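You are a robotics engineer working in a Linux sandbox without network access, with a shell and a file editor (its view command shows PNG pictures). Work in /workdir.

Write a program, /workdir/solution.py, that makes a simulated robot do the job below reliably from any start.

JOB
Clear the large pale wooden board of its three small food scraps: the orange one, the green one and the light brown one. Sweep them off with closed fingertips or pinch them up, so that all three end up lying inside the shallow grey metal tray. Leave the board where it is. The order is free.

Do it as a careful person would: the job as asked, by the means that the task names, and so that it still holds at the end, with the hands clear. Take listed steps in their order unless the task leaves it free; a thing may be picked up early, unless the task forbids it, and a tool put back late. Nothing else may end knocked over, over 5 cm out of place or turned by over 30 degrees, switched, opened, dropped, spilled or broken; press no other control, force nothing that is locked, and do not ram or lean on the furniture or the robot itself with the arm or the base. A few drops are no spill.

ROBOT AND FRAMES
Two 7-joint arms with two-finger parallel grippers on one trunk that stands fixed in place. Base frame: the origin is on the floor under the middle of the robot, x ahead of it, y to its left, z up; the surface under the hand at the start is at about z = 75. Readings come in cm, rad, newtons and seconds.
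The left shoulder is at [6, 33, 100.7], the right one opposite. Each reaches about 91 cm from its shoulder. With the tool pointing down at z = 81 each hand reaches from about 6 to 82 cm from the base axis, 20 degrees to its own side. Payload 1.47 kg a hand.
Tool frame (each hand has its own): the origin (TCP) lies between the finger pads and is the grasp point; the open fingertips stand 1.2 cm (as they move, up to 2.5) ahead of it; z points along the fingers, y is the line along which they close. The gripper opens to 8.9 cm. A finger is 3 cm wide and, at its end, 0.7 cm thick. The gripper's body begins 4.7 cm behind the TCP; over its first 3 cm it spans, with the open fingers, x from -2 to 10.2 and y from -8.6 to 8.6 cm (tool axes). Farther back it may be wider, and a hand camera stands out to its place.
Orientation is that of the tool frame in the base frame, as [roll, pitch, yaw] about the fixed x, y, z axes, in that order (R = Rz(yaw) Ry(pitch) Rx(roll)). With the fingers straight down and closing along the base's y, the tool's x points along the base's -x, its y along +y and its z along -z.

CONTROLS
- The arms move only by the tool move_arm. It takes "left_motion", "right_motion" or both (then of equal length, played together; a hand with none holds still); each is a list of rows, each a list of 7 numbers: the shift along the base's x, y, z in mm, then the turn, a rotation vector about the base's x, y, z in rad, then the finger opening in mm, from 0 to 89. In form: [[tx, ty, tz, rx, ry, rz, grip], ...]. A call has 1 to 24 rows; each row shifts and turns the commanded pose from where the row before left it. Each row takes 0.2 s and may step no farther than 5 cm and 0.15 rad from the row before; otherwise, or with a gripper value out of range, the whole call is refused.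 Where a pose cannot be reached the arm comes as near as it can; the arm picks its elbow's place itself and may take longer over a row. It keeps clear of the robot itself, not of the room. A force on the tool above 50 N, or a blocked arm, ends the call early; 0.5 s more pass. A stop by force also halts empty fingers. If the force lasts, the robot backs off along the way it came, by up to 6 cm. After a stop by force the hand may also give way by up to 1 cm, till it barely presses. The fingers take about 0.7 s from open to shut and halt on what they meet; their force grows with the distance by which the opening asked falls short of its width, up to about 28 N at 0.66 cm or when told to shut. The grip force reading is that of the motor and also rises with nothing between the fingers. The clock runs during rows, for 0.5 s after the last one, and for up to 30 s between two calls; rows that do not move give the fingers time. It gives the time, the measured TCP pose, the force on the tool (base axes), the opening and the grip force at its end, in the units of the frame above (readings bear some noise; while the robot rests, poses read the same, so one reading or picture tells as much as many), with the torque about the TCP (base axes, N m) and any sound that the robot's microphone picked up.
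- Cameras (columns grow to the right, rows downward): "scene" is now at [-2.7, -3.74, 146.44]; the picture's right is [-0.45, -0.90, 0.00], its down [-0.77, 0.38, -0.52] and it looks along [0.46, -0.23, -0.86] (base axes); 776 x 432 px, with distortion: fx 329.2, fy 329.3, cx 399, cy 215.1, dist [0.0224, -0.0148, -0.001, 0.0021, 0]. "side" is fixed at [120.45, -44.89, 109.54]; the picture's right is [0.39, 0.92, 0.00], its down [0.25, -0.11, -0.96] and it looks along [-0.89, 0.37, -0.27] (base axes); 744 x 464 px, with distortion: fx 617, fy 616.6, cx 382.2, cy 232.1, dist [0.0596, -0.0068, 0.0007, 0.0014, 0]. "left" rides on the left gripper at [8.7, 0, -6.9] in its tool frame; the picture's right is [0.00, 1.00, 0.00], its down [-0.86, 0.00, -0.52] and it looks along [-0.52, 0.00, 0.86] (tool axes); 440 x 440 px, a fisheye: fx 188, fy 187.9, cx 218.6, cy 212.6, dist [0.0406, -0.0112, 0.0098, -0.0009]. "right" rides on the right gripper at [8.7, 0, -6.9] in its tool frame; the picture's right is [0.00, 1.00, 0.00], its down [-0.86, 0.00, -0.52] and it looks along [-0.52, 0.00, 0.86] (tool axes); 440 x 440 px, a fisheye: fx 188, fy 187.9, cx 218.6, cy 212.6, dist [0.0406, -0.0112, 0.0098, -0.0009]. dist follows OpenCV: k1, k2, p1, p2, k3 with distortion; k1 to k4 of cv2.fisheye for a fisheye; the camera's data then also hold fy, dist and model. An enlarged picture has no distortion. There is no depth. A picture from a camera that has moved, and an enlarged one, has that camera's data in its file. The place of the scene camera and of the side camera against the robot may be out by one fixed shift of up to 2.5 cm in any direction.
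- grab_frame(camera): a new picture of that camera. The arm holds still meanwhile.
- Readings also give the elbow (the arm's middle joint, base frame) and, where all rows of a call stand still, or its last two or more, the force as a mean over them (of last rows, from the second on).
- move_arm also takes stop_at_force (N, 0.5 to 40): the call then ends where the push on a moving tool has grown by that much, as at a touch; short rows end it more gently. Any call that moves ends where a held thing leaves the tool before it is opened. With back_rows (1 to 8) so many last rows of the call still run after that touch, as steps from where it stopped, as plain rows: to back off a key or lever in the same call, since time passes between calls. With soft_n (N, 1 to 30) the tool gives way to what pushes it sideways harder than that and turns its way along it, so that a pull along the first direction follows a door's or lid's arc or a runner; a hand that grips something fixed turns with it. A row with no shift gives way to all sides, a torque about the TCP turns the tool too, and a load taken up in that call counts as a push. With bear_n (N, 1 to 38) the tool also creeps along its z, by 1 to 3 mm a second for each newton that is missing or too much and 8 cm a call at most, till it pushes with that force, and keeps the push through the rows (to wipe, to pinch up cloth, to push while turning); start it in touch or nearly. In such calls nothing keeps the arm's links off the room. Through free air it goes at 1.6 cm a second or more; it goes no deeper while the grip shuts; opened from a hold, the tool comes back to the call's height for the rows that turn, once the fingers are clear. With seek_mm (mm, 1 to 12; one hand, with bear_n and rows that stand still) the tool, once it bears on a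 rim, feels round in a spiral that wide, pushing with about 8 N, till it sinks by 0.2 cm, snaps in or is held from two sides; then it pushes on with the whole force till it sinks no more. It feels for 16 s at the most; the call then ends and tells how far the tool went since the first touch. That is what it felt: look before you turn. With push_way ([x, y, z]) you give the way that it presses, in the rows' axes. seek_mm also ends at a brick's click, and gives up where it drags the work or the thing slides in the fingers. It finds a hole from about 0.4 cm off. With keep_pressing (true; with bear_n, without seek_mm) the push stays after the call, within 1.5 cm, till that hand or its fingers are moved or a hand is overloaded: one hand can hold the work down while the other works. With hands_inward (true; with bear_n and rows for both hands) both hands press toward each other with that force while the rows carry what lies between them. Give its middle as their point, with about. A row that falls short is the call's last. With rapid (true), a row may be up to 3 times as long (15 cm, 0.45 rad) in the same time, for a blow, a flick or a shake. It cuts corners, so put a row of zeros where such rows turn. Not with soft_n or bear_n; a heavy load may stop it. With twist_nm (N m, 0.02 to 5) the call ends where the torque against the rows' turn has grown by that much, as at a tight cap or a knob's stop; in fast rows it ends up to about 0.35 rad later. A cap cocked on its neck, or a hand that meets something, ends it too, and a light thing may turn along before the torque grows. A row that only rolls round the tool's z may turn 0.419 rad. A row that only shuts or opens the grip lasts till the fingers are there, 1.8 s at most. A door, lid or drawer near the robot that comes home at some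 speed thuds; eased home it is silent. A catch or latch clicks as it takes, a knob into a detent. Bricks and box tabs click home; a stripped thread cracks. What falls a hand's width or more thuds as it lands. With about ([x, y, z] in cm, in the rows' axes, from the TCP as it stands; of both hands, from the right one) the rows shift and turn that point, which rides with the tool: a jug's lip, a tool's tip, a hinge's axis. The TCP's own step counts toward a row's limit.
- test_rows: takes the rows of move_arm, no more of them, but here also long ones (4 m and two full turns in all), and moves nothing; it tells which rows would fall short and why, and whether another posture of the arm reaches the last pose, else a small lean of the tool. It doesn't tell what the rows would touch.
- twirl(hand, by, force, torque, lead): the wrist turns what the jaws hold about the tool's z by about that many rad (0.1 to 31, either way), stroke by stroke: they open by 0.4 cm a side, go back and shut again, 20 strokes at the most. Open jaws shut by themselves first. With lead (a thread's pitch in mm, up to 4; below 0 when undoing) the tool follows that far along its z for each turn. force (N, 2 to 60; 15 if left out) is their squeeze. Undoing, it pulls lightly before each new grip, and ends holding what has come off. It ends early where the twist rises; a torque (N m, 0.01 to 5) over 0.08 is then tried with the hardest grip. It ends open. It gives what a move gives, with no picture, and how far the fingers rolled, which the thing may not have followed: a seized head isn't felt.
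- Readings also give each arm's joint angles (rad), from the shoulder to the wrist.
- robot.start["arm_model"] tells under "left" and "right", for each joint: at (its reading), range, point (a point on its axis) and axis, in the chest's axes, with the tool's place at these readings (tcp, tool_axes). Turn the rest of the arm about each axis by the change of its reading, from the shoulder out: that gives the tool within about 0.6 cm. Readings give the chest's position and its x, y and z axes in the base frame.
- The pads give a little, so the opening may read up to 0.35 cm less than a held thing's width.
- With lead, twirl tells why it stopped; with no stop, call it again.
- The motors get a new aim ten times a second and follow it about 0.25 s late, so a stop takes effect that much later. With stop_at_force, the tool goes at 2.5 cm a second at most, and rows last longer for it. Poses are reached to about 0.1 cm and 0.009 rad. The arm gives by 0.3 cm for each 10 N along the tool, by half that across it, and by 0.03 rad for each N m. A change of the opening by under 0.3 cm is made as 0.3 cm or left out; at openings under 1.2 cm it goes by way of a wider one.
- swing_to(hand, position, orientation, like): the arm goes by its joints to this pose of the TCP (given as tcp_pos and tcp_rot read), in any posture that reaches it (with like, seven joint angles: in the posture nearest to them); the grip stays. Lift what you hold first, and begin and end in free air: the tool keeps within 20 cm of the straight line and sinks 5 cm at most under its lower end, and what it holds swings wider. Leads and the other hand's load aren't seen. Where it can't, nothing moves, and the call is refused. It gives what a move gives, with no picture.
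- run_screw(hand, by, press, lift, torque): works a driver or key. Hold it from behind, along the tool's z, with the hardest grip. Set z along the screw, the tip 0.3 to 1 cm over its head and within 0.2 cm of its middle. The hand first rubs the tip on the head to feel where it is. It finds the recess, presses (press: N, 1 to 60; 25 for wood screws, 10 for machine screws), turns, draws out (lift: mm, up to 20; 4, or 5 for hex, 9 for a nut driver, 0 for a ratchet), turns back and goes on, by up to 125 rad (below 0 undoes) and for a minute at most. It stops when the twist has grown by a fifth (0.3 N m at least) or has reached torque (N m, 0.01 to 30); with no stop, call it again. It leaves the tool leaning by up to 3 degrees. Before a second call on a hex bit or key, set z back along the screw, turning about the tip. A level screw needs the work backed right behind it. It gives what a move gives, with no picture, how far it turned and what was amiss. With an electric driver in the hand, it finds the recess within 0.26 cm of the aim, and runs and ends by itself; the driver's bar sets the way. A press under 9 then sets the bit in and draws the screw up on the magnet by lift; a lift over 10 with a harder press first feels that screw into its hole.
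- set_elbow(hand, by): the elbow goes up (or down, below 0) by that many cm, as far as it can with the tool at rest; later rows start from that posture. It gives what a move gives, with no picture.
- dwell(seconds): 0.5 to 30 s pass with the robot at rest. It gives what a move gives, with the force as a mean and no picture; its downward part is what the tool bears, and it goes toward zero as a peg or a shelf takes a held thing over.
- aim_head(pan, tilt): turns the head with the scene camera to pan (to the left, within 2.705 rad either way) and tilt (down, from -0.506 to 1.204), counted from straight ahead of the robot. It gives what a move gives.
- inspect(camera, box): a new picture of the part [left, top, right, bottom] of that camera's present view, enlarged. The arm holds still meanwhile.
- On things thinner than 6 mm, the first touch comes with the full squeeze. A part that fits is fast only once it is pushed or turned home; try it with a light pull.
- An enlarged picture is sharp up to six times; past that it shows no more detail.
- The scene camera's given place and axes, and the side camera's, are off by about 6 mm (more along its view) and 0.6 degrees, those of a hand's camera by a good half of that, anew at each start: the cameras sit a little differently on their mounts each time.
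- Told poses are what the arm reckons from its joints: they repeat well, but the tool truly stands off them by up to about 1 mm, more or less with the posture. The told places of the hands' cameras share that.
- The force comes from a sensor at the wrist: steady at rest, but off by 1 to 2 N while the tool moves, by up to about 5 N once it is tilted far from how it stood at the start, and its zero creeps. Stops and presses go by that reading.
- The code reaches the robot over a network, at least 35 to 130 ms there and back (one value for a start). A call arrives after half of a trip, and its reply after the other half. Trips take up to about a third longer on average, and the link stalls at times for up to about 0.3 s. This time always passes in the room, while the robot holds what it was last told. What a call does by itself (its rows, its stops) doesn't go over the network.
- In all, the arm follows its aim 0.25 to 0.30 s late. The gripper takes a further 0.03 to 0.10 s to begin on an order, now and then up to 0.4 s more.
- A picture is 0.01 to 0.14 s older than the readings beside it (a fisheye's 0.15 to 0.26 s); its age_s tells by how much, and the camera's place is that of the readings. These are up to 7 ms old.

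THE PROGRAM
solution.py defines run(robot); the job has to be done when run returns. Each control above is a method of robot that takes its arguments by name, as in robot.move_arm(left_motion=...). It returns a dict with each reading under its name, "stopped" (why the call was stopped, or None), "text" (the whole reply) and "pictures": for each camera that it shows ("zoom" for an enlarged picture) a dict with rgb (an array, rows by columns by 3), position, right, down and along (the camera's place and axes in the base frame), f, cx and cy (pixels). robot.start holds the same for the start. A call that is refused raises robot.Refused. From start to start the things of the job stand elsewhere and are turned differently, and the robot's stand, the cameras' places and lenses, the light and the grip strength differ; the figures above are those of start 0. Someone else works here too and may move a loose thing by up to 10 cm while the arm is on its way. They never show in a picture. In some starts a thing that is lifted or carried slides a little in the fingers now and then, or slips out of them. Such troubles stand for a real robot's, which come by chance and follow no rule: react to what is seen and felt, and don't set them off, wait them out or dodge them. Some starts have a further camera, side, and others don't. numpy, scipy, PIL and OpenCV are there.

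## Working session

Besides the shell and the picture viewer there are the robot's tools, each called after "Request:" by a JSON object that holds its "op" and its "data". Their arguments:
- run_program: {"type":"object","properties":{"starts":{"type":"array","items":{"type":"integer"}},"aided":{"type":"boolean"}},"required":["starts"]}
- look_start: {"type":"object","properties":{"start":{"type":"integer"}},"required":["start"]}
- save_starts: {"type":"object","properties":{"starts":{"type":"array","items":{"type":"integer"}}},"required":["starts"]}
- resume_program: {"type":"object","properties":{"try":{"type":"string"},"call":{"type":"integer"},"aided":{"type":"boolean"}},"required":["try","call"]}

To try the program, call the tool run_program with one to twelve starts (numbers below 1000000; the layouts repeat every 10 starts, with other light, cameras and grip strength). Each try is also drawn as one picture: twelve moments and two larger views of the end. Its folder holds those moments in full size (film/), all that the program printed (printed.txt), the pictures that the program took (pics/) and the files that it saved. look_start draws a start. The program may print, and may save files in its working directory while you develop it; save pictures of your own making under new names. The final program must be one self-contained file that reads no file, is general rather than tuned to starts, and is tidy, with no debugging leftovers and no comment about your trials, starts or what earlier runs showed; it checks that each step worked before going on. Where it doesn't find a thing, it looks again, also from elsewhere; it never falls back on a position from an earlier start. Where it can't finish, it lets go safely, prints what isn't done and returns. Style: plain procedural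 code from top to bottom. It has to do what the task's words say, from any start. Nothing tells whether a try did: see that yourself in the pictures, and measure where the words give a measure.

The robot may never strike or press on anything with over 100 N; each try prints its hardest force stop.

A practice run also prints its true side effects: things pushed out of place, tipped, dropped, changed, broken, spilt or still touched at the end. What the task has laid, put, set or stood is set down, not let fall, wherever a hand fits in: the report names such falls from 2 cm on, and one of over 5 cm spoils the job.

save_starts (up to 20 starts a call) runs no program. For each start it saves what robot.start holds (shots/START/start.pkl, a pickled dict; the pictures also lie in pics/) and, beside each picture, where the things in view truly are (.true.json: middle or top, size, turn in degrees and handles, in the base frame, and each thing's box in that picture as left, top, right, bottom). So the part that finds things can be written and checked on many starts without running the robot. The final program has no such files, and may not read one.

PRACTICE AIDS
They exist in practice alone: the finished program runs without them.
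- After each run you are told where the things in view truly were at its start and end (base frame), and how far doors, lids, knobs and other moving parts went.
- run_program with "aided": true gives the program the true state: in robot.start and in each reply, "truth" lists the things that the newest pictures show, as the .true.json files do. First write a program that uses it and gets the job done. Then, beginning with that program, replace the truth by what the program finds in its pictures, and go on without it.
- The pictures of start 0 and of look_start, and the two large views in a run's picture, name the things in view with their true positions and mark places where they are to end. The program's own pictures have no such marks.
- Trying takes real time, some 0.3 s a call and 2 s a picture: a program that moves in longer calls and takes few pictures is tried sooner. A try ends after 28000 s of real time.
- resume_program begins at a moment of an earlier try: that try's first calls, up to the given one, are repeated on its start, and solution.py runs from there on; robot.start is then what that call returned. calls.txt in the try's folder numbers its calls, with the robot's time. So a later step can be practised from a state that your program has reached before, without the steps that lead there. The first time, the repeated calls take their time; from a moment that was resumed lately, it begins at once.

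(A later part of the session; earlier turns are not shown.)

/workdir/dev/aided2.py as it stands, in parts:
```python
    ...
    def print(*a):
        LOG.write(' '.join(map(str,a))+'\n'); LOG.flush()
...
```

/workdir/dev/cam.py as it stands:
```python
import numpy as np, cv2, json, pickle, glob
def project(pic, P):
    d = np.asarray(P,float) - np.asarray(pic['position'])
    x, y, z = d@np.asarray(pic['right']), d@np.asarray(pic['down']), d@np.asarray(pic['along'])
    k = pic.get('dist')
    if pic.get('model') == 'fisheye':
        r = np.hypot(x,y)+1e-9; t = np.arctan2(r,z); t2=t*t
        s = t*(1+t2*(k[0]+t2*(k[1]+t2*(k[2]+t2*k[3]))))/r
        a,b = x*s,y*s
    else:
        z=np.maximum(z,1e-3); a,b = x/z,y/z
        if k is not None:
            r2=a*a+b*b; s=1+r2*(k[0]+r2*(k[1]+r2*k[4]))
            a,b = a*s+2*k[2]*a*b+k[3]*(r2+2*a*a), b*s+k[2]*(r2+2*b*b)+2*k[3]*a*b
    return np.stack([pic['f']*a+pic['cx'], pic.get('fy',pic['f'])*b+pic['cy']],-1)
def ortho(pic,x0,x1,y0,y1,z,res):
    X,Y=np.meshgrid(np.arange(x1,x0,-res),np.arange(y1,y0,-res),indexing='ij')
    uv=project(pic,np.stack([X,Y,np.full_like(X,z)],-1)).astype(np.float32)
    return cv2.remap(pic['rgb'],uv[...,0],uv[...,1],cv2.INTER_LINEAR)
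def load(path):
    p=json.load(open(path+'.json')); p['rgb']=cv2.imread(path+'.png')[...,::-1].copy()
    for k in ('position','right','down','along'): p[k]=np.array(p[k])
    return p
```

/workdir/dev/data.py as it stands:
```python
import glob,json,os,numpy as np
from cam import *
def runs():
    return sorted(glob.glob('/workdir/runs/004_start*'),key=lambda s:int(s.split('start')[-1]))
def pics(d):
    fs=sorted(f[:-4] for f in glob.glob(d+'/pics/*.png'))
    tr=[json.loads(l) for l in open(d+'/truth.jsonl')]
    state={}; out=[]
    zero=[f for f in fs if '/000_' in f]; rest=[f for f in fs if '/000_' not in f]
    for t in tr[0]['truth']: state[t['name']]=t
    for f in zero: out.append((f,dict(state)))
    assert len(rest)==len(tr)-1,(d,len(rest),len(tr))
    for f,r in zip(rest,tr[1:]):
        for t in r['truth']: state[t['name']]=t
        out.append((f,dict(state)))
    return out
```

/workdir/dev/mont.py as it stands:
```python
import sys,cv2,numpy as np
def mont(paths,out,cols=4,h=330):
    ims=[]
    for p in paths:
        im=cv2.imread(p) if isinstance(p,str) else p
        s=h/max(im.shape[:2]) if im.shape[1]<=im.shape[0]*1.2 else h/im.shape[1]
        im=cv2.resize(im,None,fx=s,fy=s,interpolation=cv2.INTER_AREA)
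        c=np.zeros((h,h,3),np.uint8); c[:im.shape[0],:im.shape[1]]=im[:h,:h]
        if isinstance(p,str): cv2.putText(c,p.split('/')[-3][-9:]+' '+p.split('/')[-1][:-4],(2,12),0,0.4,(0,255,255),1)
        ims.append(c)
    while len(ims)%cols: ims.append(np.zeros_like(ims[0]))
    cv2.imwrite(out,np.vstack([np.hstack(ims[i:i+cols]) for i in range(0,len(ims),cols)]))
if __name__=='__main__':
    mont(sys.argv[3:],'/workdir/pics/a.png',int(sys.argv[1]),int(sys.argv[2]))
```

View /workdir/pics/a.png

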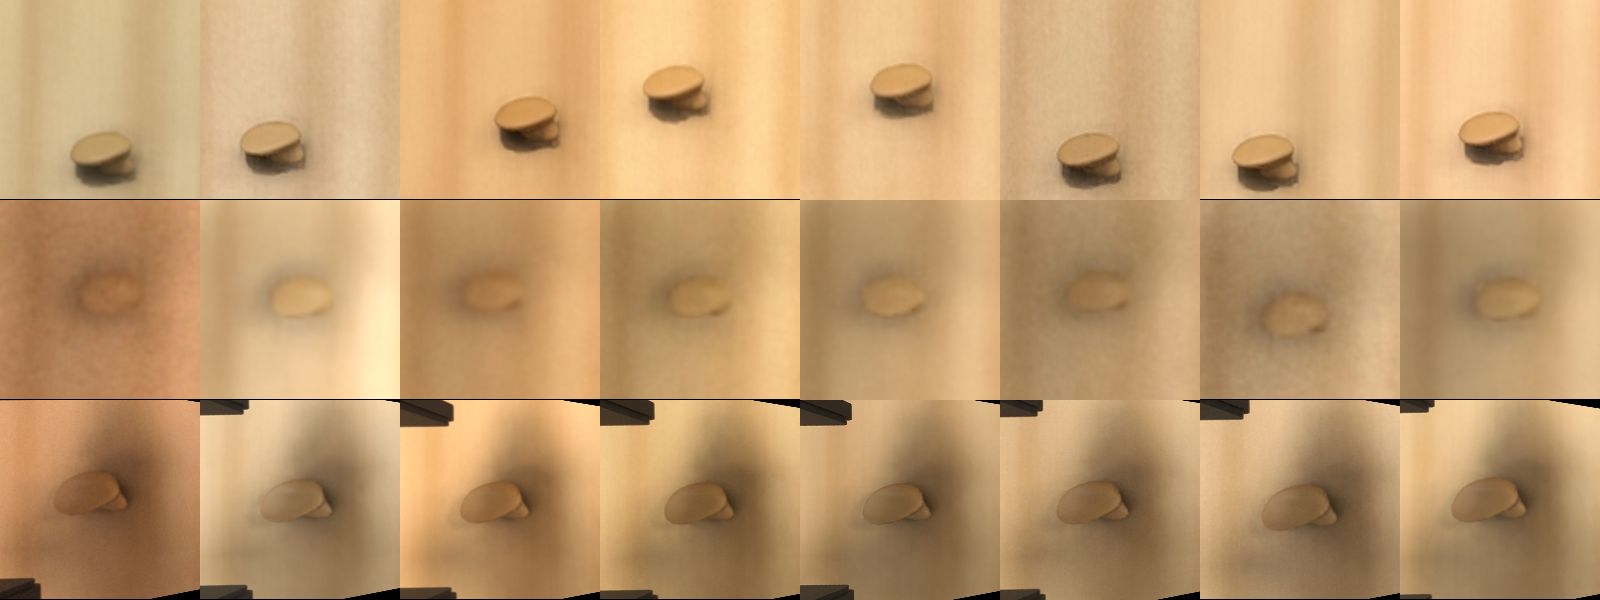

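```bash
cd /workdir/dev; cat > det.py <<'E'
import numpy as np, cv2
from scipy import ndimage as ndi
from cam import project

def top_view(pic, centre, half, z, res):
    nx, ny = (np.round(np.broadcast_to(half, 2) / res)).astype(int)
    X, Y = np.meshgrid(centre[0] + res * np.arange(-nx, nx + 1), centre[1] + res * np.arange(-ny, ny + 1), indexing='ij')
    P = np.stack([X, Y, np.full_like(X, z)], -1)
    uv = project(pic, P).astype(np.float32)
    rgb = pic['rgb'].astype(np.float32)
    step = np.median(np.linalg.norm(np.diff(uv[::4], axis=1), axis=-1))
    if step > 1.2: rgb = cv2.GaussianBlur(rgb, (0, 0), 0.45 * step)
    h, w = rgb.shape[:2]
    seen = (uv[..., 0] > 1) & (uv[..., 0] < w - 2) & (uv[..., 1] > 1) & (uv[..., 1] < h - 2)
    img = cv2.remap(rgb, uv[..., 0], uv[..., 1], cv2.INTER_LINEAR, borderMode=cv2.BORDER_REPLICATE)
    return img, P[..., :2], seen

def feats(img):
    L = np.log(img + 12)
    return np.stack([L.mean(-1), 2.0*(L[..., 0] - L[..., 1]), 2.0*(0.5*(L[..., 0]+L[...,1]) - L[..., 2])], -1).astype(np.float32)

def grads(F, res, fine=0.08, coarse=0.35):
    D = cv2.GaussianBlur(F, (0, 0), fine / res) - cv2.GaussianBlur(F, (0, 0), coarse / res)
    return cv2.Sobel(D, cv2.CV_32F, 0, 1) / (8 * res), cv2.Sobel(D, cv2.CV_32F, 1, 0) / (8 * res)
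E
python3 - <<'E'
from data import *
from det import *
from mont import mont
ims=[]
for d in runs():
    if d.endswith('t3') or d.endswith('t13'): continue
    P=pics(d)
    z=[(f,t) for f,t in P if 'zoom' in f]
    row=[]
    for (f,t) in (z[0],z[1]):
        c=t['potato scrap']['centre']; p=load(f)
        img,XY,seen=top_view(p,c,5,78.8,0.05)
        F=feats(img); gx,gy=grads(F,0.05)
        m=np.hypot(gx,gy)
        row.append(np.clip(m*500,0,255).astype(np.uint8)[::-1,::-1,::-1])
    row.append(np.clip((F-np.median(F,(0,1)))*[0,600,600]+128,0,255).astype(np.uint8)[::-1,::-1,::-1])
    ims.append(row)
mont([r[k] for k in range(3) for r in ims],'/workdir/pics/a.png',8,200)
E
```

```text
(no output)
```

View /workdir/pics/a.png

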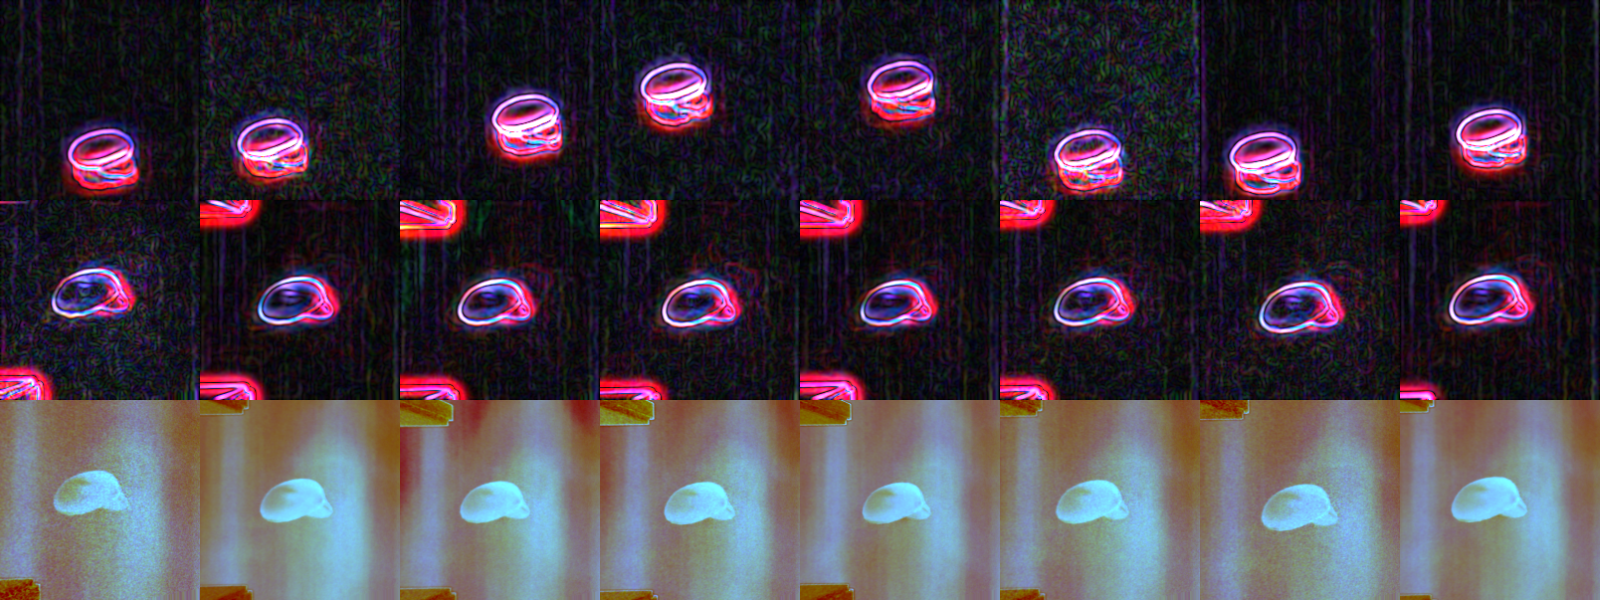

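```bash
cd /workdir/dev; cat > det.py <<'E'
import numpy as np, cv2
from scipy import ndimage
from cam import project

def top_view(pic, centre, half, z, res):
    nx, ny = np.round(np.broadcast_to(half, 2) / res).astype(int)
    grid = np.stack(np.meshgrid(centre[0] + res * np.arange(-nx, nx + 1),
                                centre[1] + res * np.arange(-ny, ny + 1), [z], indexing='ij'), -1)[:, :, 0]
    uv = project(pic, grid).astype(np.float32)
    rgb = pic['rgb'].astype(np.float32)
    rows, cols = rgb.shape[:2]
    seen = (uv[..., 0] > 1) & (uv[..., 0] < cols - 2) & (uv[..., 1] > 1) & (uv[..., 1] < rows - 2)
    if pic.get('model') == 'fisheye':
        seen &= np.hypot(uv[..., 0] - pic['cx'], uv[..., 1] - pic['cy']) < 0.48 * cols
    stride = np.linalg.norm(uv[nx, ny + 1] - uv[nx, ny])
    if stride > 1.2:
        rgb = cv2.GaussianBlur(rgb, (0, 0), 0.45 * stride)
    image = cv2.remap(rgb, uv[..., 0], uv[..., 1], cv2.INTER_LINEAR, borderMode=cv2.BORDER_REPLICATE)
    red, green, blue = np.log(image + 12).transpose(2, 0, 1)
    tone = np.stack([(red + green + blue) / 3, red - green, (red + green) / 2 - blue], -1)
    return tone, grid[..., :2], seen, res / stride

def edges(tone, res, fine, weights):
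    sharp = (cv2.GaussianBlur(tone, (0, 0), fine / res) - cv2.GaussianBlur(tone, (0, 0), 4 * fine / res)) * np.float32(weights)
    scale = fine / (8 * res)
    return cv2.Sobel(sharp, cv2.CV_32F, 0, 1, scale=scale), cv2.Sobel(sharp, cv2.CV_32F, 1, 0, scale=scale)

def across(gx, gy, angle):
    return np.linalg.norm(gx * np.float32(np.cos(angle)) + gy * np.float32(np.sin(angle)), axis=-1)

W=[0.7,2,2.5]
def trace_outline(gx, gy, at, res, cap):
    angles = np.arange(48) * np.pi / 24
    radii = np.arange(0.55, 2.5, 0.05)
    rays = np.stack([np.cos(angles), np.sin(angles)], -1)
    spots = (at + rays[:, None] * radii[:, None] / res).astype(np.float32)
    sample = lambda g: cv2.remap(g, spots[..., 1], spots[..., 0], cv2.INTER_LINEAR)
    strength = np.linalg.norm(sample(gx) * rays[:, :1, None] + sample(gy) * rays[:, 1:, None], axis=-1)
    gain = np.sqrt(strength / cap) * radii ** 0.35
    bend = BEND * np.log(radii[:, None] / radii) ** 2
    total, back = np.zeros(len(radii)), []
    for row in np.tile(gain, (3, 1)):
        options = total - bend
        back.append(options.argmax(1))
        total = options.max(1) + row
    path = [total.argmax()]
    for links in back[:0:-1]:
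        path.append(links[path[-1]])
    path = np.array(path[::-1][48:96])
    return spots[np.arange(48), path], strength[np.arange(48), path]
BEND=12
def find_scraps(pic, centre, half, z, allowed=None, thr=0.004, res=None):
    res = res or (0.05 if np.max(half) < 8 else 0.1)
    tone, xy, seen, pixel = top_view(pic, centre, half, z + 0.8, res)
    gx, gy = edges(tone, res, max(0.08, 0.7 * pixel), W)
    reach = int(2.2 / res)
    sides = []
    for angle in np.arange(8) * np.pi / 8:
        strength = across(gx, gy, angle)
        for sign in (1, -1):
            ray = np.zeros((2 * reach + 1, 2 * reach + 1), np.uint8)
            way = sign * np.array([np.sin(angle), np.cos(angle)]) / res
            cv2.line(ray, np.round(reach + 0.8 * way).astype(int), np.round(reach + 2.1 * way).astype(int), 1)
            sides.append(cv2.dilate(strength, ray))
    closed = np.sort(sides, 0)[1:6].mean(0)
    closed = cv2.GaussianBlur(closed, (0, 0), 0.2 / res)
    usable = ndimage.minimum_filter(seen, int(2.4 / res))
    if allowed is not None: usable &= allowed(xy)
    peaks = (closed == ndimage.maximum_filter(closed, int(2.0 / res))) & usable & (closed > thr)
    found = []
    for at in sorted(np.argwhere(peaks), key=lambda p: -closed[tuple(p)])[:25]:
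        score = closed[tuple(at)]
        for _ in range(2):
            outline, strength = trace_outline(gx, gy, at, res, score)
            m = cv2.moments(outline)
            at = np.array([m['m10'], m['m01']]) / m['m00']
        mask = cv2.fillPoly(np.zeros(seen.shape, np.uint8), [np.round(at + 0.75 * (outline - at))[:, ::-1].astype(np.int32)], 1) > 0
        ring = np.round(at + (outline - at) * (1 + 0.6 / res / np.linalg.norm(outline - at, axis=1, keepdims=True))).astype(int)
        ring = np.clip(ring, 0, np.array(seen.shape) - 1)
        if not mask.any(): continue
        inside = np.median(tone[mask], 0)
        around = tone[ring[:, 0], ring[:, 1]]
        points = xy[0, 0] + res * outline
        turns = np.arange(0, np.pi, np.pi / 36)
        spans = points @ np.stack([-np.sin(turns), np.cos(turns)])
        widths = np.ptp(spans, axis=0)
        k = widths.argmin()
        pos = xy[0, 0] + res * at
        if any(np.linalg.norm(pos - f['xy']) < 1.5 for f in found): continue
        found.append(dict(xy=pos, yaw=turns[k], width=widths[k], length=widths.max(), score=score, low=np.percentile(strength, 15), inside=inside,
                          around=np.median(around, 0), diff=np.percentile(np.linalg.norm((around - inside)[:,1:], axis=1), 25), points=points, noise=np.median(closed[seen])))
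    return found

def find_rectangle(pic, centre, half, z, size, fill):
    res = 0.4
    tone, xy, seen, pixel = top_view(pic, centre, half, z, res)
    gx, gy = edges(tone, res, 0.4, [1, 1.5, 1.5])
    inner = fill(tone) * seen
    middle = (seen.shape[1] // 2, seen.shape[0] // 2)
    a, b = np.round(np.array(size) / 2 / res).astype(int)
    best = (0, None, None)
    for degrees in np.arange(0, 180, 2.0):
        angle = np.radians(degrees)
        turn = cv2.getRotationMatrix2D(middle, -degrees, 1)
        warp = lambda m: cv2.warpAffine(m.astype(np.float32), turn, seen.shape[::-1])
        first, second = [warp(np.minimum(across(gx, gy, angle + q) - 0.5 * across(gx, gy, angle + q + np.pi / 2), 0.03) / 0.03 * seen) for q in (0, np.pi / 2)]
        first = cv2.blur(cv2.dilate(first, np.ones((3, 1))), (2 * b - 8, 1))
        second = cv2.blur(cv2.dilate(second, np.ones((1, 3))), (1, 2 * a - 8))
        sides = np.maximum([np.roll(first, a, 0), np.roll(first, -a, 0), np.roll(second, b, 1), np.roll(second, -b, 1)], 0.02)
        score = sides.prod(0) ** 0.25 * cv2.blur(warp(inner), (2 * b - 8, 2 * a - 8)) ** 2
        score = cv2.GaussianBlur(score, (0, 0), 1)
        i, j = np.unravel_index(score.argmax(), score.shape)
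        if score[i, j] > best[0]:
            col, row = cv2.invertAffineTransform(turn) @ [j, i, 1]
            best = (score[i, j], xy[0, 0] + res * np.array([row, col]), angle)
    return best
def grey(tone):
    return np.clip(1.6 - np.hypot(tone[..., 1], 0.7*tone[..., 2]) / 0.2, 0, 1)
def pale(tone):
    return np.clip((tone[..., 0] - 4.2) / 0.4, 0, 1) * np.clip((0.55 - tone[..., 1]) / 0.15, 0, 1) * np.clip(tone[..., 2] / 0.12, 0, 1)
E
cat > ev_rect.py <<'E'
from data import *
from det import *
import sys,time
for i in map(int,sys.argv[1:]):
    s=pickle.load(open(f'/workdir/shots/{i}/start.pkl','rb'))
    th={}
    for f in glob.glob(f'/workdir/shots/{i}/pics/*.true.json'):
        for t in json.load(open(f))['things']: th[t['name']]=t
    out=f'{i:3d} '
    for cam in ('scene','right'):
        p=s['pictures'][cam]
        for n,z,size,fill in (('spare shelf board',78,(36,42),pale),('cookie sheet',77,(23,33),grey)):
            t0=time.time()
            sc,c,a=find_rectangle(p,(50,0),68,z,size,fill)
            e=c-th[n]['centre'][:2]; da=(np.degrees(a)-th[n]['yaw']+90)%180-90
            out+=f'| {sc:.2f} {e[0]:5.1f} {e[1]:5.1f} {da:4.0f} '
    print(out,round(time.time()-t0,1),flush=True)
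E
python3 ev_rect.py $(seq 0 19)
```

```text
  0 | 0.99   0.5  -1.7    0 | 0.99   0.4  -0.1   -2 | 0.58   1.0  -6.2   -6 | 1.00  -0.1   0.1    0  0.9
  1 | 0.95   0.9   0.9    0 | 0.79 -39.2 -22.3  -22 | 0.82  -0.3   0.1    0 | 0.95   0.2   0.6    2  1.0
  2 | 0.93  -0.1   1.1    0 | 0.99  -0.4   1.1    1 | 0.89  -0.9   0.3    0 | 0.99  -0.3   0.6   -1  1.0
  3 | 0.99   0.7  -1.7    0 | 0.65 -27.5 -28.7  -25 | 0.88   0.7  -0.9    0 | 0.98   0.7   0.4   -1  0.9
  4 | 1.00  -2.9  -0.3    0 | 0.96  -2.7   0.5   -1 | 0.81   0.3   0.9    0 | 0.99  -0.3   0.5   -1  0.9
  5 | 0.99  -2.3   1.3    0 | 0.99  -1.7   2.1   -1 | 0.87   0.5  -0.3    0 | 0.98   0.9   0.1    1  0.8
  6 | 0.95  -0.5  -1.5    0 | 0.55  48.8   8.7   77 | 0.93  -0.5  -0.3    0 | 0.64  57.3  92.1   -3  0.9
  7 | 0.99   0.7   1.3    0 | 0.76 -38.2 -25.4  -36 | 0.90  -0.5  -0.7    0 | 0.99  -0.2   0.5   -2  0.9
  8 | 0.97   0.5  -0.1    0 | 0.83   1.1   0.5   -3 | 0.95   0.1  -0.1    0 | 0.99   0.2  -0.0   -1  1.0
  9 | 0.99  -2.5   0.3    0 | 0.99  -2.5   1.4   -1 | 0.83  -0.9  -0.1    0 | 1.00  -0.4  -0.3   -1  1.0
 10 | 1.00   2.1  -0.5    0 | 0.99   1.8   0.8   -2 | 0.81   0.1  -0.1    0 | 1.00   0.3   0.0    0  0.9
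 11 | 0.93  -3.1   1.3    0 | 0.96  -3.6   2.3   -2 | 0.68  41.3 -22.3    0 | 0.87  -0.6  -0.6    2  0.9
 12 | 0.96  -2.5  -1.3    0 | 0.74  45.1   6.3   79 | 0.92  -0.9  -0.9    0 | 0.75   0.1   0.2   -1  1.0
 13 | 0.97  -3.7   0.3    0 | 0.90  -3.0   1.1   -1 | 0.89  -0.5  -0.5    0 | 0.99   0.3   0.4   -1  1.1
 14 | 0.99   0.3  -0.7    0 | 0.86   0.5   0.6   -1 | 0.94  -0.5  -0.3    0 | 0.94   0.6   0.2   -1  1.1
 15 | 0.99  -1.9   0.1    0 | 0.87  -1.3   0.9   -1 | 0.74   0.1  -0.7    0 | 0.77   0.5   0.1    1  1.1
 16 | 0.97  -2.1  -1.9    0 | 0.97  -1.9  -0.7   -3 | 0.90   0.3  -0.7    0 | 0.99   0.7   0.2   -1  1.1
 17 | 0.99  -0.5  -0.7    0 | 0.96  -0.4   1.2   -2 | 0.94   0.7   0.5    0 | 0.99   0.3   0.2   -2  1.1
 18 | 0.95  -1.9   0.7    0 | 0.98  -2.7   0.8    1 | 0.91   0.1  -0.5    0 | 0.99   0.3  -0.3   -3  1.3
 19 | 0.92  -3.3  -0.9    0 | 0.99  -3.0   0.7   -1 | 0.96  -0.5  -0.9    0 | 0.98   0.7   0.7   -1  1.0
```

Request:
{"op": "save_starts", "data": {"starts": [20,21,22,23,24,25,26,27,28,29,30,31,32,33,34,35,36,37,38,39]}}

```text
shots/20: start.pkl, pics/000_scene.true.json, pics/000_right.true.json, pics/000_left.true.json, pics/000_side.true.json
shots/21: start.pkl, pics/000_scene.true.json, pics/000_right.true.json, pics/000_left.true.json, pics/000_side.true.json
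shots/22: start.pkl, pics/000_scene.true.json, pics/000_right.true.json, pics/000_left.true.json, pics/000_side.true.json
shots/23: start.pkl, pics/000_scene.true.json, pics/000_right.true.json, pics/000_left.true.json, pics/000_side.true.json
shots/24: start.pkl, pics/000_scene.true.json, pics/000_right.true.json, pics/000_left.true.json, pics/000_side.true.json
shots/25: start.pkl, pics/000_scene.true.json, pics/000_right.true.json, pics/000_left.true.json, pics/000_side.true.json
shots/26: start.pkl, pics/000_scene.true.json, pics/000_right.true.json, pics/000_left.true.json, pics/000_side.true.json
shots/27: start.pkl, pics/000_scene.true.json, pics/000_right.true.json, pics/000_left.true.json, pics/000_side.true.json
shots/28: start.pkl, pics/000_scene.true.json, pics/000_right.true.json, pics/000_left.true.json, pics/000_side.true.json
shots/29: start.pkl, pics/000_scene.true.json, pics/000_right.true.json, pics/000_left.true.json, pics/000_side.true.json
shots/30: start.pkl, pics/000_scene.true.json, pics/000_right.true.json, pics/000_left.true.json, pics/000_side.true.json
shots/31: start.pkl, pics/000_scene.true.json, pics/000_right.true.json, pics/000_left.true.json, pics/000_side.true.json
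shots/32: start.pkl, pics/000_scene.true.json, pics/000_right.true.json, pics/000_left.true.json, pics/000_side.true.json
shots/33: start.pkl, pics/000_scene.true.json, pics/000_right.true.json, pics/000_left.true.json, pics/000_side.true.json
shots/34: start.pkl, pics/000_scene.true.json, pics/000_right.true.json, pics/000_left.true.json, pics/000_side.true.json
shots/35: start.pkl, pics/000_scene.true.json, pics/000_right.true.json, pics/000_left.true.json, pics/000_side.true.json
shots/36: start.pkl, pics/000_scene.true.json, pics/000_right.true.json, pics/000_left.true.json, pics/000_side.true.json
shots/37: start.pkl, pics/000_scene.true.json, pics/000_right.true.json, pics/000_left.true.json, pics/000_side.true.json
shots/38: start.pkl, pics/000_scene.true.json, pics/000_right.true.json, pics/000_left.true.json, pics/000_side.true.json
shots/39: start.pkl, pics/000_scene.true.json, pics/000_right.true.json, pics/000_left.true.json, pics/000_side.true.json
```

Request:
{"op": "save_starts", "data": {"starts": [40,41,42,43,44,45,46,47,48,49,50,51,52,53,54,55,56,57,58,59]}}

```text
shots/40: start.pkl, pics/000_scene.true.json, pics/000_right.true.json, pics/000_left.true.json, pics/000_side.true.json
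shots/41: start.pkl, pics/000_scene.true.json, pics/000_right.true.json, pics/000_left.true.json, pics/000_side.true.json
shots/42: start.pkl, pics/000_scene.true.json, pics/000_right.true.json, pics/000_left.true.json, pics/000_side.true.json
shots/43: start.pkl, pics/000_scene.true.json, pics/000_right.true.json, pics/000_left.true.json, pics/000_side.true.json
shots/44: start.pkl, pics/000_scene.true.json, pics/000_right.true.json, pics/000_left.true.json, pics/000_side.true.json
shots/45: start.pkl, pics/000_scene.true.json, pics/000_right.true.json, pics/000_left.true.json, pics/000_side.true.json
shots/46: start.pkl, pics/000_scene.true.json, pics/000_right.true.json, pics/000_left.true.json, pics/000_side.true.json
shots/47: start.pkl, pics/000_scene.true.json, pics/000_right.true.json, pics/000_left.true.json, pics/000_side.true.json
shots/48: start.pkl, pics/000_scene.true.json, pics/000_right.true.json, pics/000_left.true.json, pics/000_side.true.json
shots/49: start.pkl, pics/000_scene.true.json, pics/000_right.true.json, pics/000_left.true.json, pics/000_side.true.json
shots/50: start.pkl, pics/000_scene.true.json, pics/000_right.true.json, pics/000_left.true.json, pics/000_side.true.json
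shots/51: start.pkl, pics/000_scene.true.json, pics/000_right.true.json, pics/000_left.true.json, pics/000_side.true.json
shots/52: start.pkl, pics/000_scene.true.json, pics/000_right.true.json, pics/000_left.true.json, pics/000_side.true.json
shots/53: start.pkl, pics/000_scene.true.json, pics/000_right.true.json, pics/000_left.true.json, pics/000_side.true.json
shots/54: start.pkl, pics/000_scene.true.json, pics/000_right.true.json, pics/000_left.true.json, pics/000_side.true.json
shots/55: start.pkl, pics/000_scene.true.json, pics/000_right.true.json, pics/000_left.true.json, pics/000_side.true.json
shots/56: start.pkl, pics/000_scene.true.json, pics/000_right.true.json, pics/000_left.true.json, pics/000_side.true.json
shots/57: start.pkl, pics/000_scene.true.json, pics/000_right.true.json, pics/000_left.true.json, pics/000_side.true.json
shots/58: start.pkl, pics/000_scene.true.json, pics/000_right.true.json, pics/000_left.true.json, pics/000_side.true.json
shots/59: start.pkl, pics/000_scene.true.json, pics/000_right.true.json, pics/000_left.true.json, pics/000_side.true.json
```

```bash
cd /workdir/dev; cat >> data.py <<'E'
def shot(i):
    s=pickle.load(open(f'/workdir/shots/{i}/start.pkl','rb'))
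    th={}
    for f in glob.glob(f'/workdir/shots/{i}/pics/*.true.json'):
        for t in json.load(open(f))['things']: th[t['name']]=t
    return s,th
E
python3 - <<'E'
from data import *
from det import *
np.set_printoptions(precision=2,suppress=True,linewidth=150)
R={}
J=[]
for i in range(60):
    s,th=shot(i)
    J.append([s['left_joint angles'],s['right_joint angles'],s['left_tcp_pos'],s['right_tcp_pos']])
    for cam in ('scene','right','left'):
        p=s['pictures'][cam]
        b=np.array(th['spare shelf board']['centre']); t=np.array(th['cookie sheet']['centre'])
        def m(c,h,z):
            tone,xy,seen,_=top_view(p,c,h,z,0.4)
            return np.median(tone[seen],0) if seen.any() else np.full(3,np.nan)
        v=dict(board=m(b,14,78),tray=m(t,7,76),table=m(b+[-5,26,0],2,75),floor=m(b+[-32,0,0],5,76))
        for k,x in v.items():
            R.setdefault((cam,k),[]).append(x)
            if k!='board': R.setdefault((cam,k+'-board'),[]).append(x-v['board'])
for k,v in R.items():
    v=np.array(v); print(k,'min',np.nanmin(v,0),'med',np.nanmedian(v,0),'max',np.nanmax(v,0))
for k in range(4):
    a=np.array([j[k] for j in J]); print(a.min(0),a.max(0))
E
```

```text
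Traceback (most recent call last):
  File "<stdin>", line 11, in <module>
KeyError: 'spare shelf board'
```

```bash
cd /workdir/dev; python3 - <<'E'
from data import *
from mont import mont
bad=[]
for i in range(60):
    s,th=shot(i)
    miss=[n for n in ('spare shelf board','cookie sheet','lime scrap','potato scrap','orange peel scrap') if n not in th]
    if miss: print(i,miss,list(th)[:12]); bad.append(i)
mont([f'/workdir/shots/{i}/pics/000_scene.png' for i in bad],'/workdir/pics/a.png',2,600)
E
```

```text
45 ['spare shelf board'] ['orange peel scrap', 'cookie sheet', 'potato scrap', 'lime scrap', 'apple', 'orange', 'calculator TOTAL key', 'fruit bowl', 'calculator PLUS key', 'calculator TIMES key', 'calculator MINUS key', 'calculator 3 key']
58 ['spare shelf board'] ['orange peel scrap', 'cookie sheet', 'potato scrap', 'lime scrap', 'calculator TOTAL key', 'calculator TIMES key', 'calculator PLUS key', 'calculator 3 key', 'calculator 00 key', 'calculator MINUS key', 'calculator 2 key', 'calculator 6 key']
```

```bash
cd /workdir/dev; sed -i "s/^    return s,th/    if 'spare shelf board' not in th and i>=10: th['spare shelf board']=shot(i%10)[1]['spare shelf board']\n    return s,th/" data.py
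python3 - <<'E'
from data import *
from det import *
np.set_printoptions(precision=2,suppress=True,linewidth=150)
R={}
J=[]
for i in range(60):
    s,th=shot(i)
    J.append([s['left_joint angles'],s['right_joint angles'],s['left_tcp_pos'],s['right_tcp_pos']])
    for cam in ('scene','right','left'):
        p=s['pictures'][cam]
        b=np.array(th['spare shelf board']['centre']); t=np.array(th['cookie sheet']['centre'])
        def m(c,h,z):
            tone,xy,seen,_=top_view(p,c,h,z,0.4)
            return np.median(tone[seen],0) if seen.any() else np.full(3,np.nan)
        v=dict(board=m(b,14,78),tray=m(t,7,76),table=m(b+[-5,26,0],2,75),floor=m(b+[-32,0,0],5,76))
        for k,x in v.items():
            R.setdefault((cam,k),[]).append(x)
            if k!='board': R.setdefault((cam,k+'-board'),[]).append(x-v['board'])
for k,v in R.items():
    v=np.array(v); print(k,'min',np.nanmin(v,0),'med',np.nanmedian(v,0),'max',np.nanmax(v,0))
for k in range(4):
    a=np.array([j[k] for j in J]); print(a.min(0),a.max(0))
E
```

```text
('scene', 'board') min [5.01 0.09 0.27] med [5.21 0.19 0.37] max [5.44 0.25 0.51]
('scene', 'tray') min [ 4.35 -0.03 -0.01] med [4.61 0.05 0.1 ] max [4.89 0.13 0.24]
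('scene', 'tray-board') min [-0.8  -0.15 -0.3 ] med [-0.61 -0.13 -0.27] max [-0.46 -0.05 -0.23]
('scene', 'table') min [4.32 0.35 0.48] med [4.65 0.43 0.59] max [4.9  0.51 0.76]
('scene', 'table-board') min [-0.91  0.21  0.15] med [-0.54  0.24  0.22] max [-0.47  0.33  0.32]
('scene', 'floor') min [ 4.24  0.   -0.01] med [4.43 0.13 0.16] max [4.74 0.22 0.27]
('scene', 'floor-board') min [-0.91 -0.16 -0.35] med [-0.74 -0.06 -0.21] max [-0.64  0.05 -0.11]
('right', 'board') min [5.24 0.   0.18] med [5.39 0.11 0.3 ] max [5.52 0.18 0.4 ]
('right', 'tray') min [ 4.45 -0.02 -0.  ] med [4.97 0.05 0.09] max [5.23 0.13 0.21]
('right', 'tray-board') min [-0.82 -0.11 -0.25] med [-0.43 -0.07 -0.21] max [-0.25  0.04 -0.11]
('right', 'table') min [4.54 0.1  0.31] med [4.94 0.38 0.54] max [5.44 0.47 0.76]
('right', 'table-board') min [-0.77  0.01  0.01] med [-0.46  0.26  0.26] max [0.   0.36 0.41]
('right', 'floor') min [ 4.36  0.01 -0.03] med [5.01 0.09 0.11] max [5.24 0.19 0.22]
('right', 'floor-board') min [-0.96 -0.1  -0.31] med [-0.38 -0.02 -0.18] max [-0.19  0.11 -0.07]
('left', 'board') min [5.2  0.   0.13] med [5.4  0.11 0.3 ] max [5.54 0.24 0.44]
('left', 'tray') min [ 4.88 -0.06 -0.05] med [5.26 0.04 0.08] max [5.52 0.16 0.22]
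('left', 'tray-board') min [-0.4  -0.13 -0.3 ] med [-0.15 -0.08 -0.23] max [ 0.07  0.08 -0.13]
('left', 'table') min [4.43 0.3  0.42] med [4.91 0.4  0.57] max [5.09 0.53 0.76]
('left', 'table-board') min [-0.84  0.2   0.14] med [-0.49  0.28  0.28] max [-0.43  0.46  0.44]
('left', 'floor') min [ 3.79 -0.05 -0.06] med [4.28 0.04 0.03] max [4.89 0.18 0.19]
('left', 'floor-board') min [-1.53 -0.14 -0.34] med [-1.12 -0.07 -0.27] max [-0.6   0.06 -0.13]
[-1.22 -0.89 -1.72  1.7  -0.87  1.14 -2.83] [ 2.07 -0.07  1.08  2.28  0.52  1.61  2.85]
[-1.06 -0.56 -0.92  1.61 -0.66  1.16 -2.71] [ 1.51  0.64  1.62  2.18  0.01  1.48 -2.37]
[36.34 12.94 98.16] [ 57.92  33.96 109.1 ]
[ 36.35 -22.28  98.34] [ 54.92  -3.13 109.05]
```

```bash
cd /workdir/dev; python3 - <<'E'
s=open('det.py').read()
s=s[:s.index('def find_rectangle')]+'''
def ramp(value, zero, one):
    return np.clip((value - zero) / (one - zero), 0, 1)
def grey(tone):
    return ramp(np.abs(tone[..., 1]), 0.28, 0.18) * ramp(np.abs(tone[..., 2]), 0.38, 0.26)
def pale(tone):
    return ramp(tone[..., 0], 4.2, 4.6) * ramp(tone[..., 1], 0.42, 0.3) * ramp(tone[..., 2], 0.03, 0.12)
CAP=0.035
def find_rectangle(pic, centre, half, z, size, colour, second=False):
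    res = 0.4
    tone, xy, seen, pixel = top_view(pic, centre, half, z, res)
    gx, gy = edges(tone, res, 0.4, [1, 1.5, 1.5])
    plain = colour(tone) * ramp(np.sqrt((gx ** 2 + gy ** 2).sum(-1)), 0.03, 0.012) * seen
    middle = (seen.shape[1] // 2, seen.shape[0] // 2)
    a, b = np.round(np.array(size) / 2 / res).astype(int)
    best = (0, None, None); allb=[]
    for degrees in np.arange(0, 180, 2.0):
        angle = np.radians(degrees)
        turn = cv2.getRotationMatrix2D(middle, -degrees, 1)
        warp = lambda m: cv2.warpAffine(m.astype(np.float32), turn, seen.shape[::-1])
        one, two = across(gx, gy, angle), across(gx, gy, angle + np.pi / 2)
        one, two = [warp(ramp(p - 1.5 * q, 0.1*CAP, CAP) * seen) for p, q in ((one, two), (two, one))]
        one = cv2.blur(cv2.dilate(one, np.ones((3, 1))), (2 * b - 7, 1))
        two = cv2.blur(cv2.dilate(two, np.ones((1, 3))), (1, 2 * a - 7))
        sides = np.maximum([np.roll(one, a, 0), np.roll(one, -a, 0), np.roll(two, b, 1), np.roll(two, -b, 1)], 0.02)
        score = sides.prod(0) ** 0.35 * cv2.blur(warp(plain), (2 * b - 13, 2 * a - 13)) ** 2
        score = cv2.GaussianBlur(score, (0, 0), 1)
        i, j = np.unravel_index(score.argmax(), score.shape)
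        col, row = cv2.invertAffineTransform(turn) @ [j, i, 1]
        allb.append((score[i, j], xy[0, 0] + res * np.array([row, col]), angle))
    best=max(allb,key=lambda b:b[0])
    if second: return best+(max([b[0] for b in allb if np.linalg.norm(b[1]-best[1])>6] or [0]),)
    return best
'''
open('det.py','w').write(s)
E
cat > ev_rect.py <<'E'
from data import *
from det import *
import sys,time
for i in map(int,sys.argv[1:]):
    s,th=shot(i)
    out=f'{i:3d} '
    for cam in ('scene','right'):
        p=s['pictures'][cam]
        for n,z,size,fill in (('spare shelf board',78,(36,42),pale),('cookie sheet',77,(23,33),grey)):
            sc,c,a,s2=find_rectangle(p,(50,0),68,z,size,fill,True)
            e=c-th[n]['centre'][:2]; da=(np.degrees(a)-th[n]['yaw']+90)%180-90
            out+=f'| {sc:.2f}/{s2:.2f} {np.linalg.norm(e):4.1f} {da:2.0f} '
    print(out,flush=True)
E
python3 ev_rect.py $(seq 0 29) > /tmp/a & python3 ev_rect.py $(seq 30 59) > /tmp/b; wait; cat /tmp/a /tmp/b
```

```text
  0 | 0.26/0.07  1.8  0 | 0.78/0.17  0.0 -2 | 0.13/0.03  0.3  0 | 0.79/0.11  0.5 -2 
  1 | 0.19/0.14  1.3  0 | 0.70/0.30  1.7  2 | 0.17/0.08 41.9 -2 | 0.74/0.21  0.7  0 
  2 | 0.27/0.09  1.1  0 | 0.78/0.19  0.8  1 | 0.16/0.08 41.2  0 | 0.85/0.14  1.3 -1 
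  3 | 0.25/0.24  1.8  0 | 0.77/0.51  0.9 -1 | 0.22/0.08  0.6  0 | 0.76/0.18  0.5  1 
  4 | 0.29/0.04  2.9  0 | 0.74/0.39  2.8 -1 | 0.19/0.09  0.9  0 | 0.75/0.12  0.8 -1 
  5 | 0.29/0.08  2.6  0 | 0.76/0.37  3.0 -1 | 0.21/0.10  0.3  0 | 0.81/0.22  0.1 -1 
  6 | 0.23/0.13  1.4  0 | 0.67/0.20  1.4 -1 | 0.17/0.10  0.6  0 | 0.74/0.12  0.7 -3 
  7 | 0.22/0.11  1.5  0 | 0.72/0.19  2.2 -2 | 0.15/0.12  0.3  0 | 0.74/0.14  0.5 -2 
  8 | 0.28/0.04  0.9  0 | 0.68/0.15  1.0 -1 | 0.22/0.11  0.1  0 | 0.87/0.10  0.2 -1 
  9 | 0.27/0.08  2.6  0 | 0.75/0.22  3.2 -1 | 0.19/0.10  0.5  0 | 0.77/0.15  0.8 -1 
 10 | 0.30/0.03  2.2  0 | 0.80/0.14  1.7  0 | 0.15/0.08  0.3  0 | 0.75/0.13  0.1  0 
 11 | 0.23/0.08  3.7  0 | 0.64/0.31  4.3  0 | 0.17/0.06 44.9 -90 | 0.80/0.16  1.3  0 
 12 | 0.21/0.07  2.3  0 | 0.70/0.19  1.5 -1 | 0.14/0.04 40.5 -4 | 0.82/0.13  0.2 -1 
 13 | 0.23/0.11  3.7  0 | 0.70/0.33  3.8 -1 | 0.15/0.08  0.1  0 | 0.72/0.18  0.4  1 
 14 | 0.26/0.12  0.4  0 | 0.71/0.33  0.5 -1 | 0.21/0.13  0.3  0 | 0.76/0.14  0.3 -1 
 15 | 0.24/0.08  1.6  0 | 0.77/0.27  1.6 -1 | 0.12/0.11  0.4  0 | 0.75/0.16  0.5 -1 
 16 | 0.25/0.06  2.3  0 | 0.72/0.36  1.8 -1 | 0.19/0.08  0.8  0 | 0.74/0.20  0.4 -1 
 17 | 0.24/0.06  0.6  0 | 0.60/0.19  1.3 -2 | 0.26/0.08  0.6  0 | 0.74/0.15  0.4  0 
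 18 | 0.29/0.05  2.7  0 | 0.74/0.23  2.9  1 | 0.23/0.05  0.3  0 | 0.77/0.17  0.6 -1 
 19 | 0.21/0.06  3.3  0 | 0.74/0.21  3.5 -1 | 0.18/0.10  0.7  0 | 0.71/0.14  0.8  1 
 20 | 0.18/0.11  2.8  0 | 0.78/0.20  2.8  0 | 0.21/0.05 43.5 86 | 0.71/0.19  0.9  0 
 21 | 0.19/0.12  1.8  0 | 0.77/0.36  2.6  2 | 0.20/0.08 43.0  0 | 0.82/0.15  0.3  0 
 22 | 0.23/0.12  2.1  0 | 0.72/0.22  3.2 -1 | 0.21/0.10  0.3  0 | 0.88/0.14  0.7 -1 
 23 | 0.22/0.08  1.8  0 | 0.69/0.19  0.9  1 | 0.26/0.06  0.7  0 | 0.72/0.14  0.7 -1 
 24 | 0.29/0.12  2.1  0 | 0.70/0.37  1.1 -1 | 0.17/0.09  0.3  0 | 0.71/0.13  0.2 -1 
 25 | 0.27/0.03  1.9  0 | 0.69/0.25  1.9 -2 | 0.18/0.10  0.6  0 | 0.69/0.13  1.3  0 
 26 | 0.21/0.09  3.4  0 | 0.65/0.46  2.5 -3 | 0.15/0.08  0.5  0 | 0.72/0.20  0.6 -1 
 27 | 0.24/0.07  1.9  0 | 0.76/0.23  2.5  0 | 0.19/0.05  0.6  0 | 0.75/0.20  0.5 -2 
 28 | 0.22/0.04  1.6  0 | 0.69/0.17  2.1 -1 | 0.20/0.10  0.6  0 | 0.76/0.21  0.2  1 
 29 | 0.26/0.02  0.1  0 | 0.78/0.19  0.5  1 | 0.19/0.09  0.6  0 | 0.77/0.14  0.5 -1 
 30 | 0.21/0.12  2.3  2 | 0.80/0.18  2.8  0 | 0.12/0.10  0.3  0 | 0.73/0.13  0.7  0 
 31 | 0.25/0.05  1.7  0 | 0.80/0.34  1.4  2 | 0.11/0.07  1.0  0 | 0.80/0.11  0.5  0 
 32 | 0.20/0.01  0.9  0 | 0.69/0.20  1.4 -1 | 0.14/0.08  0.1  0 | 0.81/0.13  0.2 -1 
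 33 | 0.21/0.02  2.1  0 | 0.75/0.27  2.0 -1 | 0.15/0.09  0.6  0 | 0.70/0.13  0.6  1 
 34 | 0.23/0.05  1.8  0 | 0.66/0.25  3.1 -1 | 0.16/0.10  0.5  0 | 0.72/0.17  0.6 -1 
 35 | 0.24/0.07  2.1  0 | 0.69/0.23  1.3 -2 | 0.17/0.11  0.1  0 | 0.57/0.18  0.7 -2 
 36 | 0.24/0.02  3.3  0 | 0.66/0.35  3.2 -2 | 0.18/0.11  0.3  0 | 0.74/0.17  0.3 -2 
 37 | 0.21/0.05  0.9  0 | 0.63/0.19  1.4 -2 | 0.19/0.10  0.7  0 | 0.68/0.19  0.3 -2 
 38 | 0.25/0.03  1.3  0 | 0.70/0.18  2.2 -1 | 0.19/0.06  1.5  0 | 0.82/0.21  1.0 -1 
 39 | 0.26/0.11  3.0  0 | 0.76/0.20  2.7  1 | 0.19/0.09  0.7  0 | 0.70/0.15  0.8 -1 
 40 | 0.14/0.10  0.9  0 | 0.80/0.23  1.3 -2 | 0.17/0.06  0.6  0 | 0.74/0.13  0.6  0 
 41 | 0.20/0.15  1.5  0 | 0.77/0.23  1.9  2 | 0.13/0.05 42.3  0 | 0.81/0.21  0.4  0 
 42 | 0.19/0.07  1.8  0 | 0.77/0.26  2.0 -1 | 0.12/0.07  1.6  0 | 0.72/0.14  0.4 -1 
 43 | 0.21/0.08  2.1  0 | 0.68/0.20  2.1  1 | 0.21/0.09  0.3  0 | 0.76/0.15  0.5  1 
 44 | 0.22/0.02  1.2  0 | 0.65/0.19  0.6 -1 | 0.21/0.09  0.1  0 | 0.78/0.15  0.3 -1 
 45 | 0.30/0.09  0.7  0 | 0.78/0.22  1.4 -2 | 0.11/0.08  0.5  0 | 0.24/0.18  5.7 -86 
 46 | 0.17/0.08  1.5  2 | 0.67/0.19  1.1  1 | 0.11/0.07  0.9  0 | 0.76/0.12  0.8 -3 
 47 | 0.25/0.04  0.7  0 | 0.72/0.23  1.7  0 | 0.15/0.08  0.6  0 | 0.68/0.14  1.0 -2 
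 48 | 0.26/0.03  2.7  0 | 0.66/0.28  2.5  1 | 0.25/0.11  0.6  0 | 0.85/0.11  0.4 -1 
 49 | 0.22/0.07  1.4  0 | 0.77/0.23  1.0 -1 | 0.20/0.15  0.1  0 | 0.78/0.14  0.3  1 
 50 | 0.20/0.10  3.0  0 | 0.80/0.25  3.8  0 | 0.20/0.16 43.3 84 | 0.88/0.12  0.3  0 
 51 | 0.25/0.04  2.5  0 | 0.69/0.33  3.2  0 | 0.17/0.10  0.7  0 | 0.86/0.16  0.6  0 
 52 | 0.27/0.02  1.6  0 | 0.75/0.21  1.8 -1 | 0.20/0.09  0.3  0 | 0.82/0.11  0.7 -1 
 53 | 0.22/0.02  1.6  0 | 0.62/0.16  0.9  1 | 0.23/0.10  0.9  0 | 0.75/0.13  0.1 -1 
 54 | 0.22/0.03  3.9  0 | 0.71/0.18  2.6  1 | 0.17/0.13  0.1  0 | 0.78/0.21  0.7 -1 
 55 | 0.25/0.10  2.4  0 | 0.77/0.30  2.5 -2 | 0.22/0.12  0.3  0 | 0.89/0.22  0.9 -2 
 56 | 0.25/0.08  2.5  0 | 0.67/0.39  3.1  1 | 0.15/0.03  0.1  0 | 0.70/0.12  0.5 -1 
 57 | 0.21/0.13  1.5  0 | 0.64/0.24  0.6  0 | 0.16/0.12  0.7  0 | 0.64/0.11  1.0 -2 
 58 | 0.24/0.02  2.9  0 | 0.65/0.33  1.3 -1 | 0.16/0.10  0.9  0 | 0.79/0.11  0.7  1 
 59 | 0.22/0.03  1.8  0 | 0.70/0.14  0.8 -1 | 0.12/0.02  1.3  0 | 0.55/0.12  0.5 -1 
```

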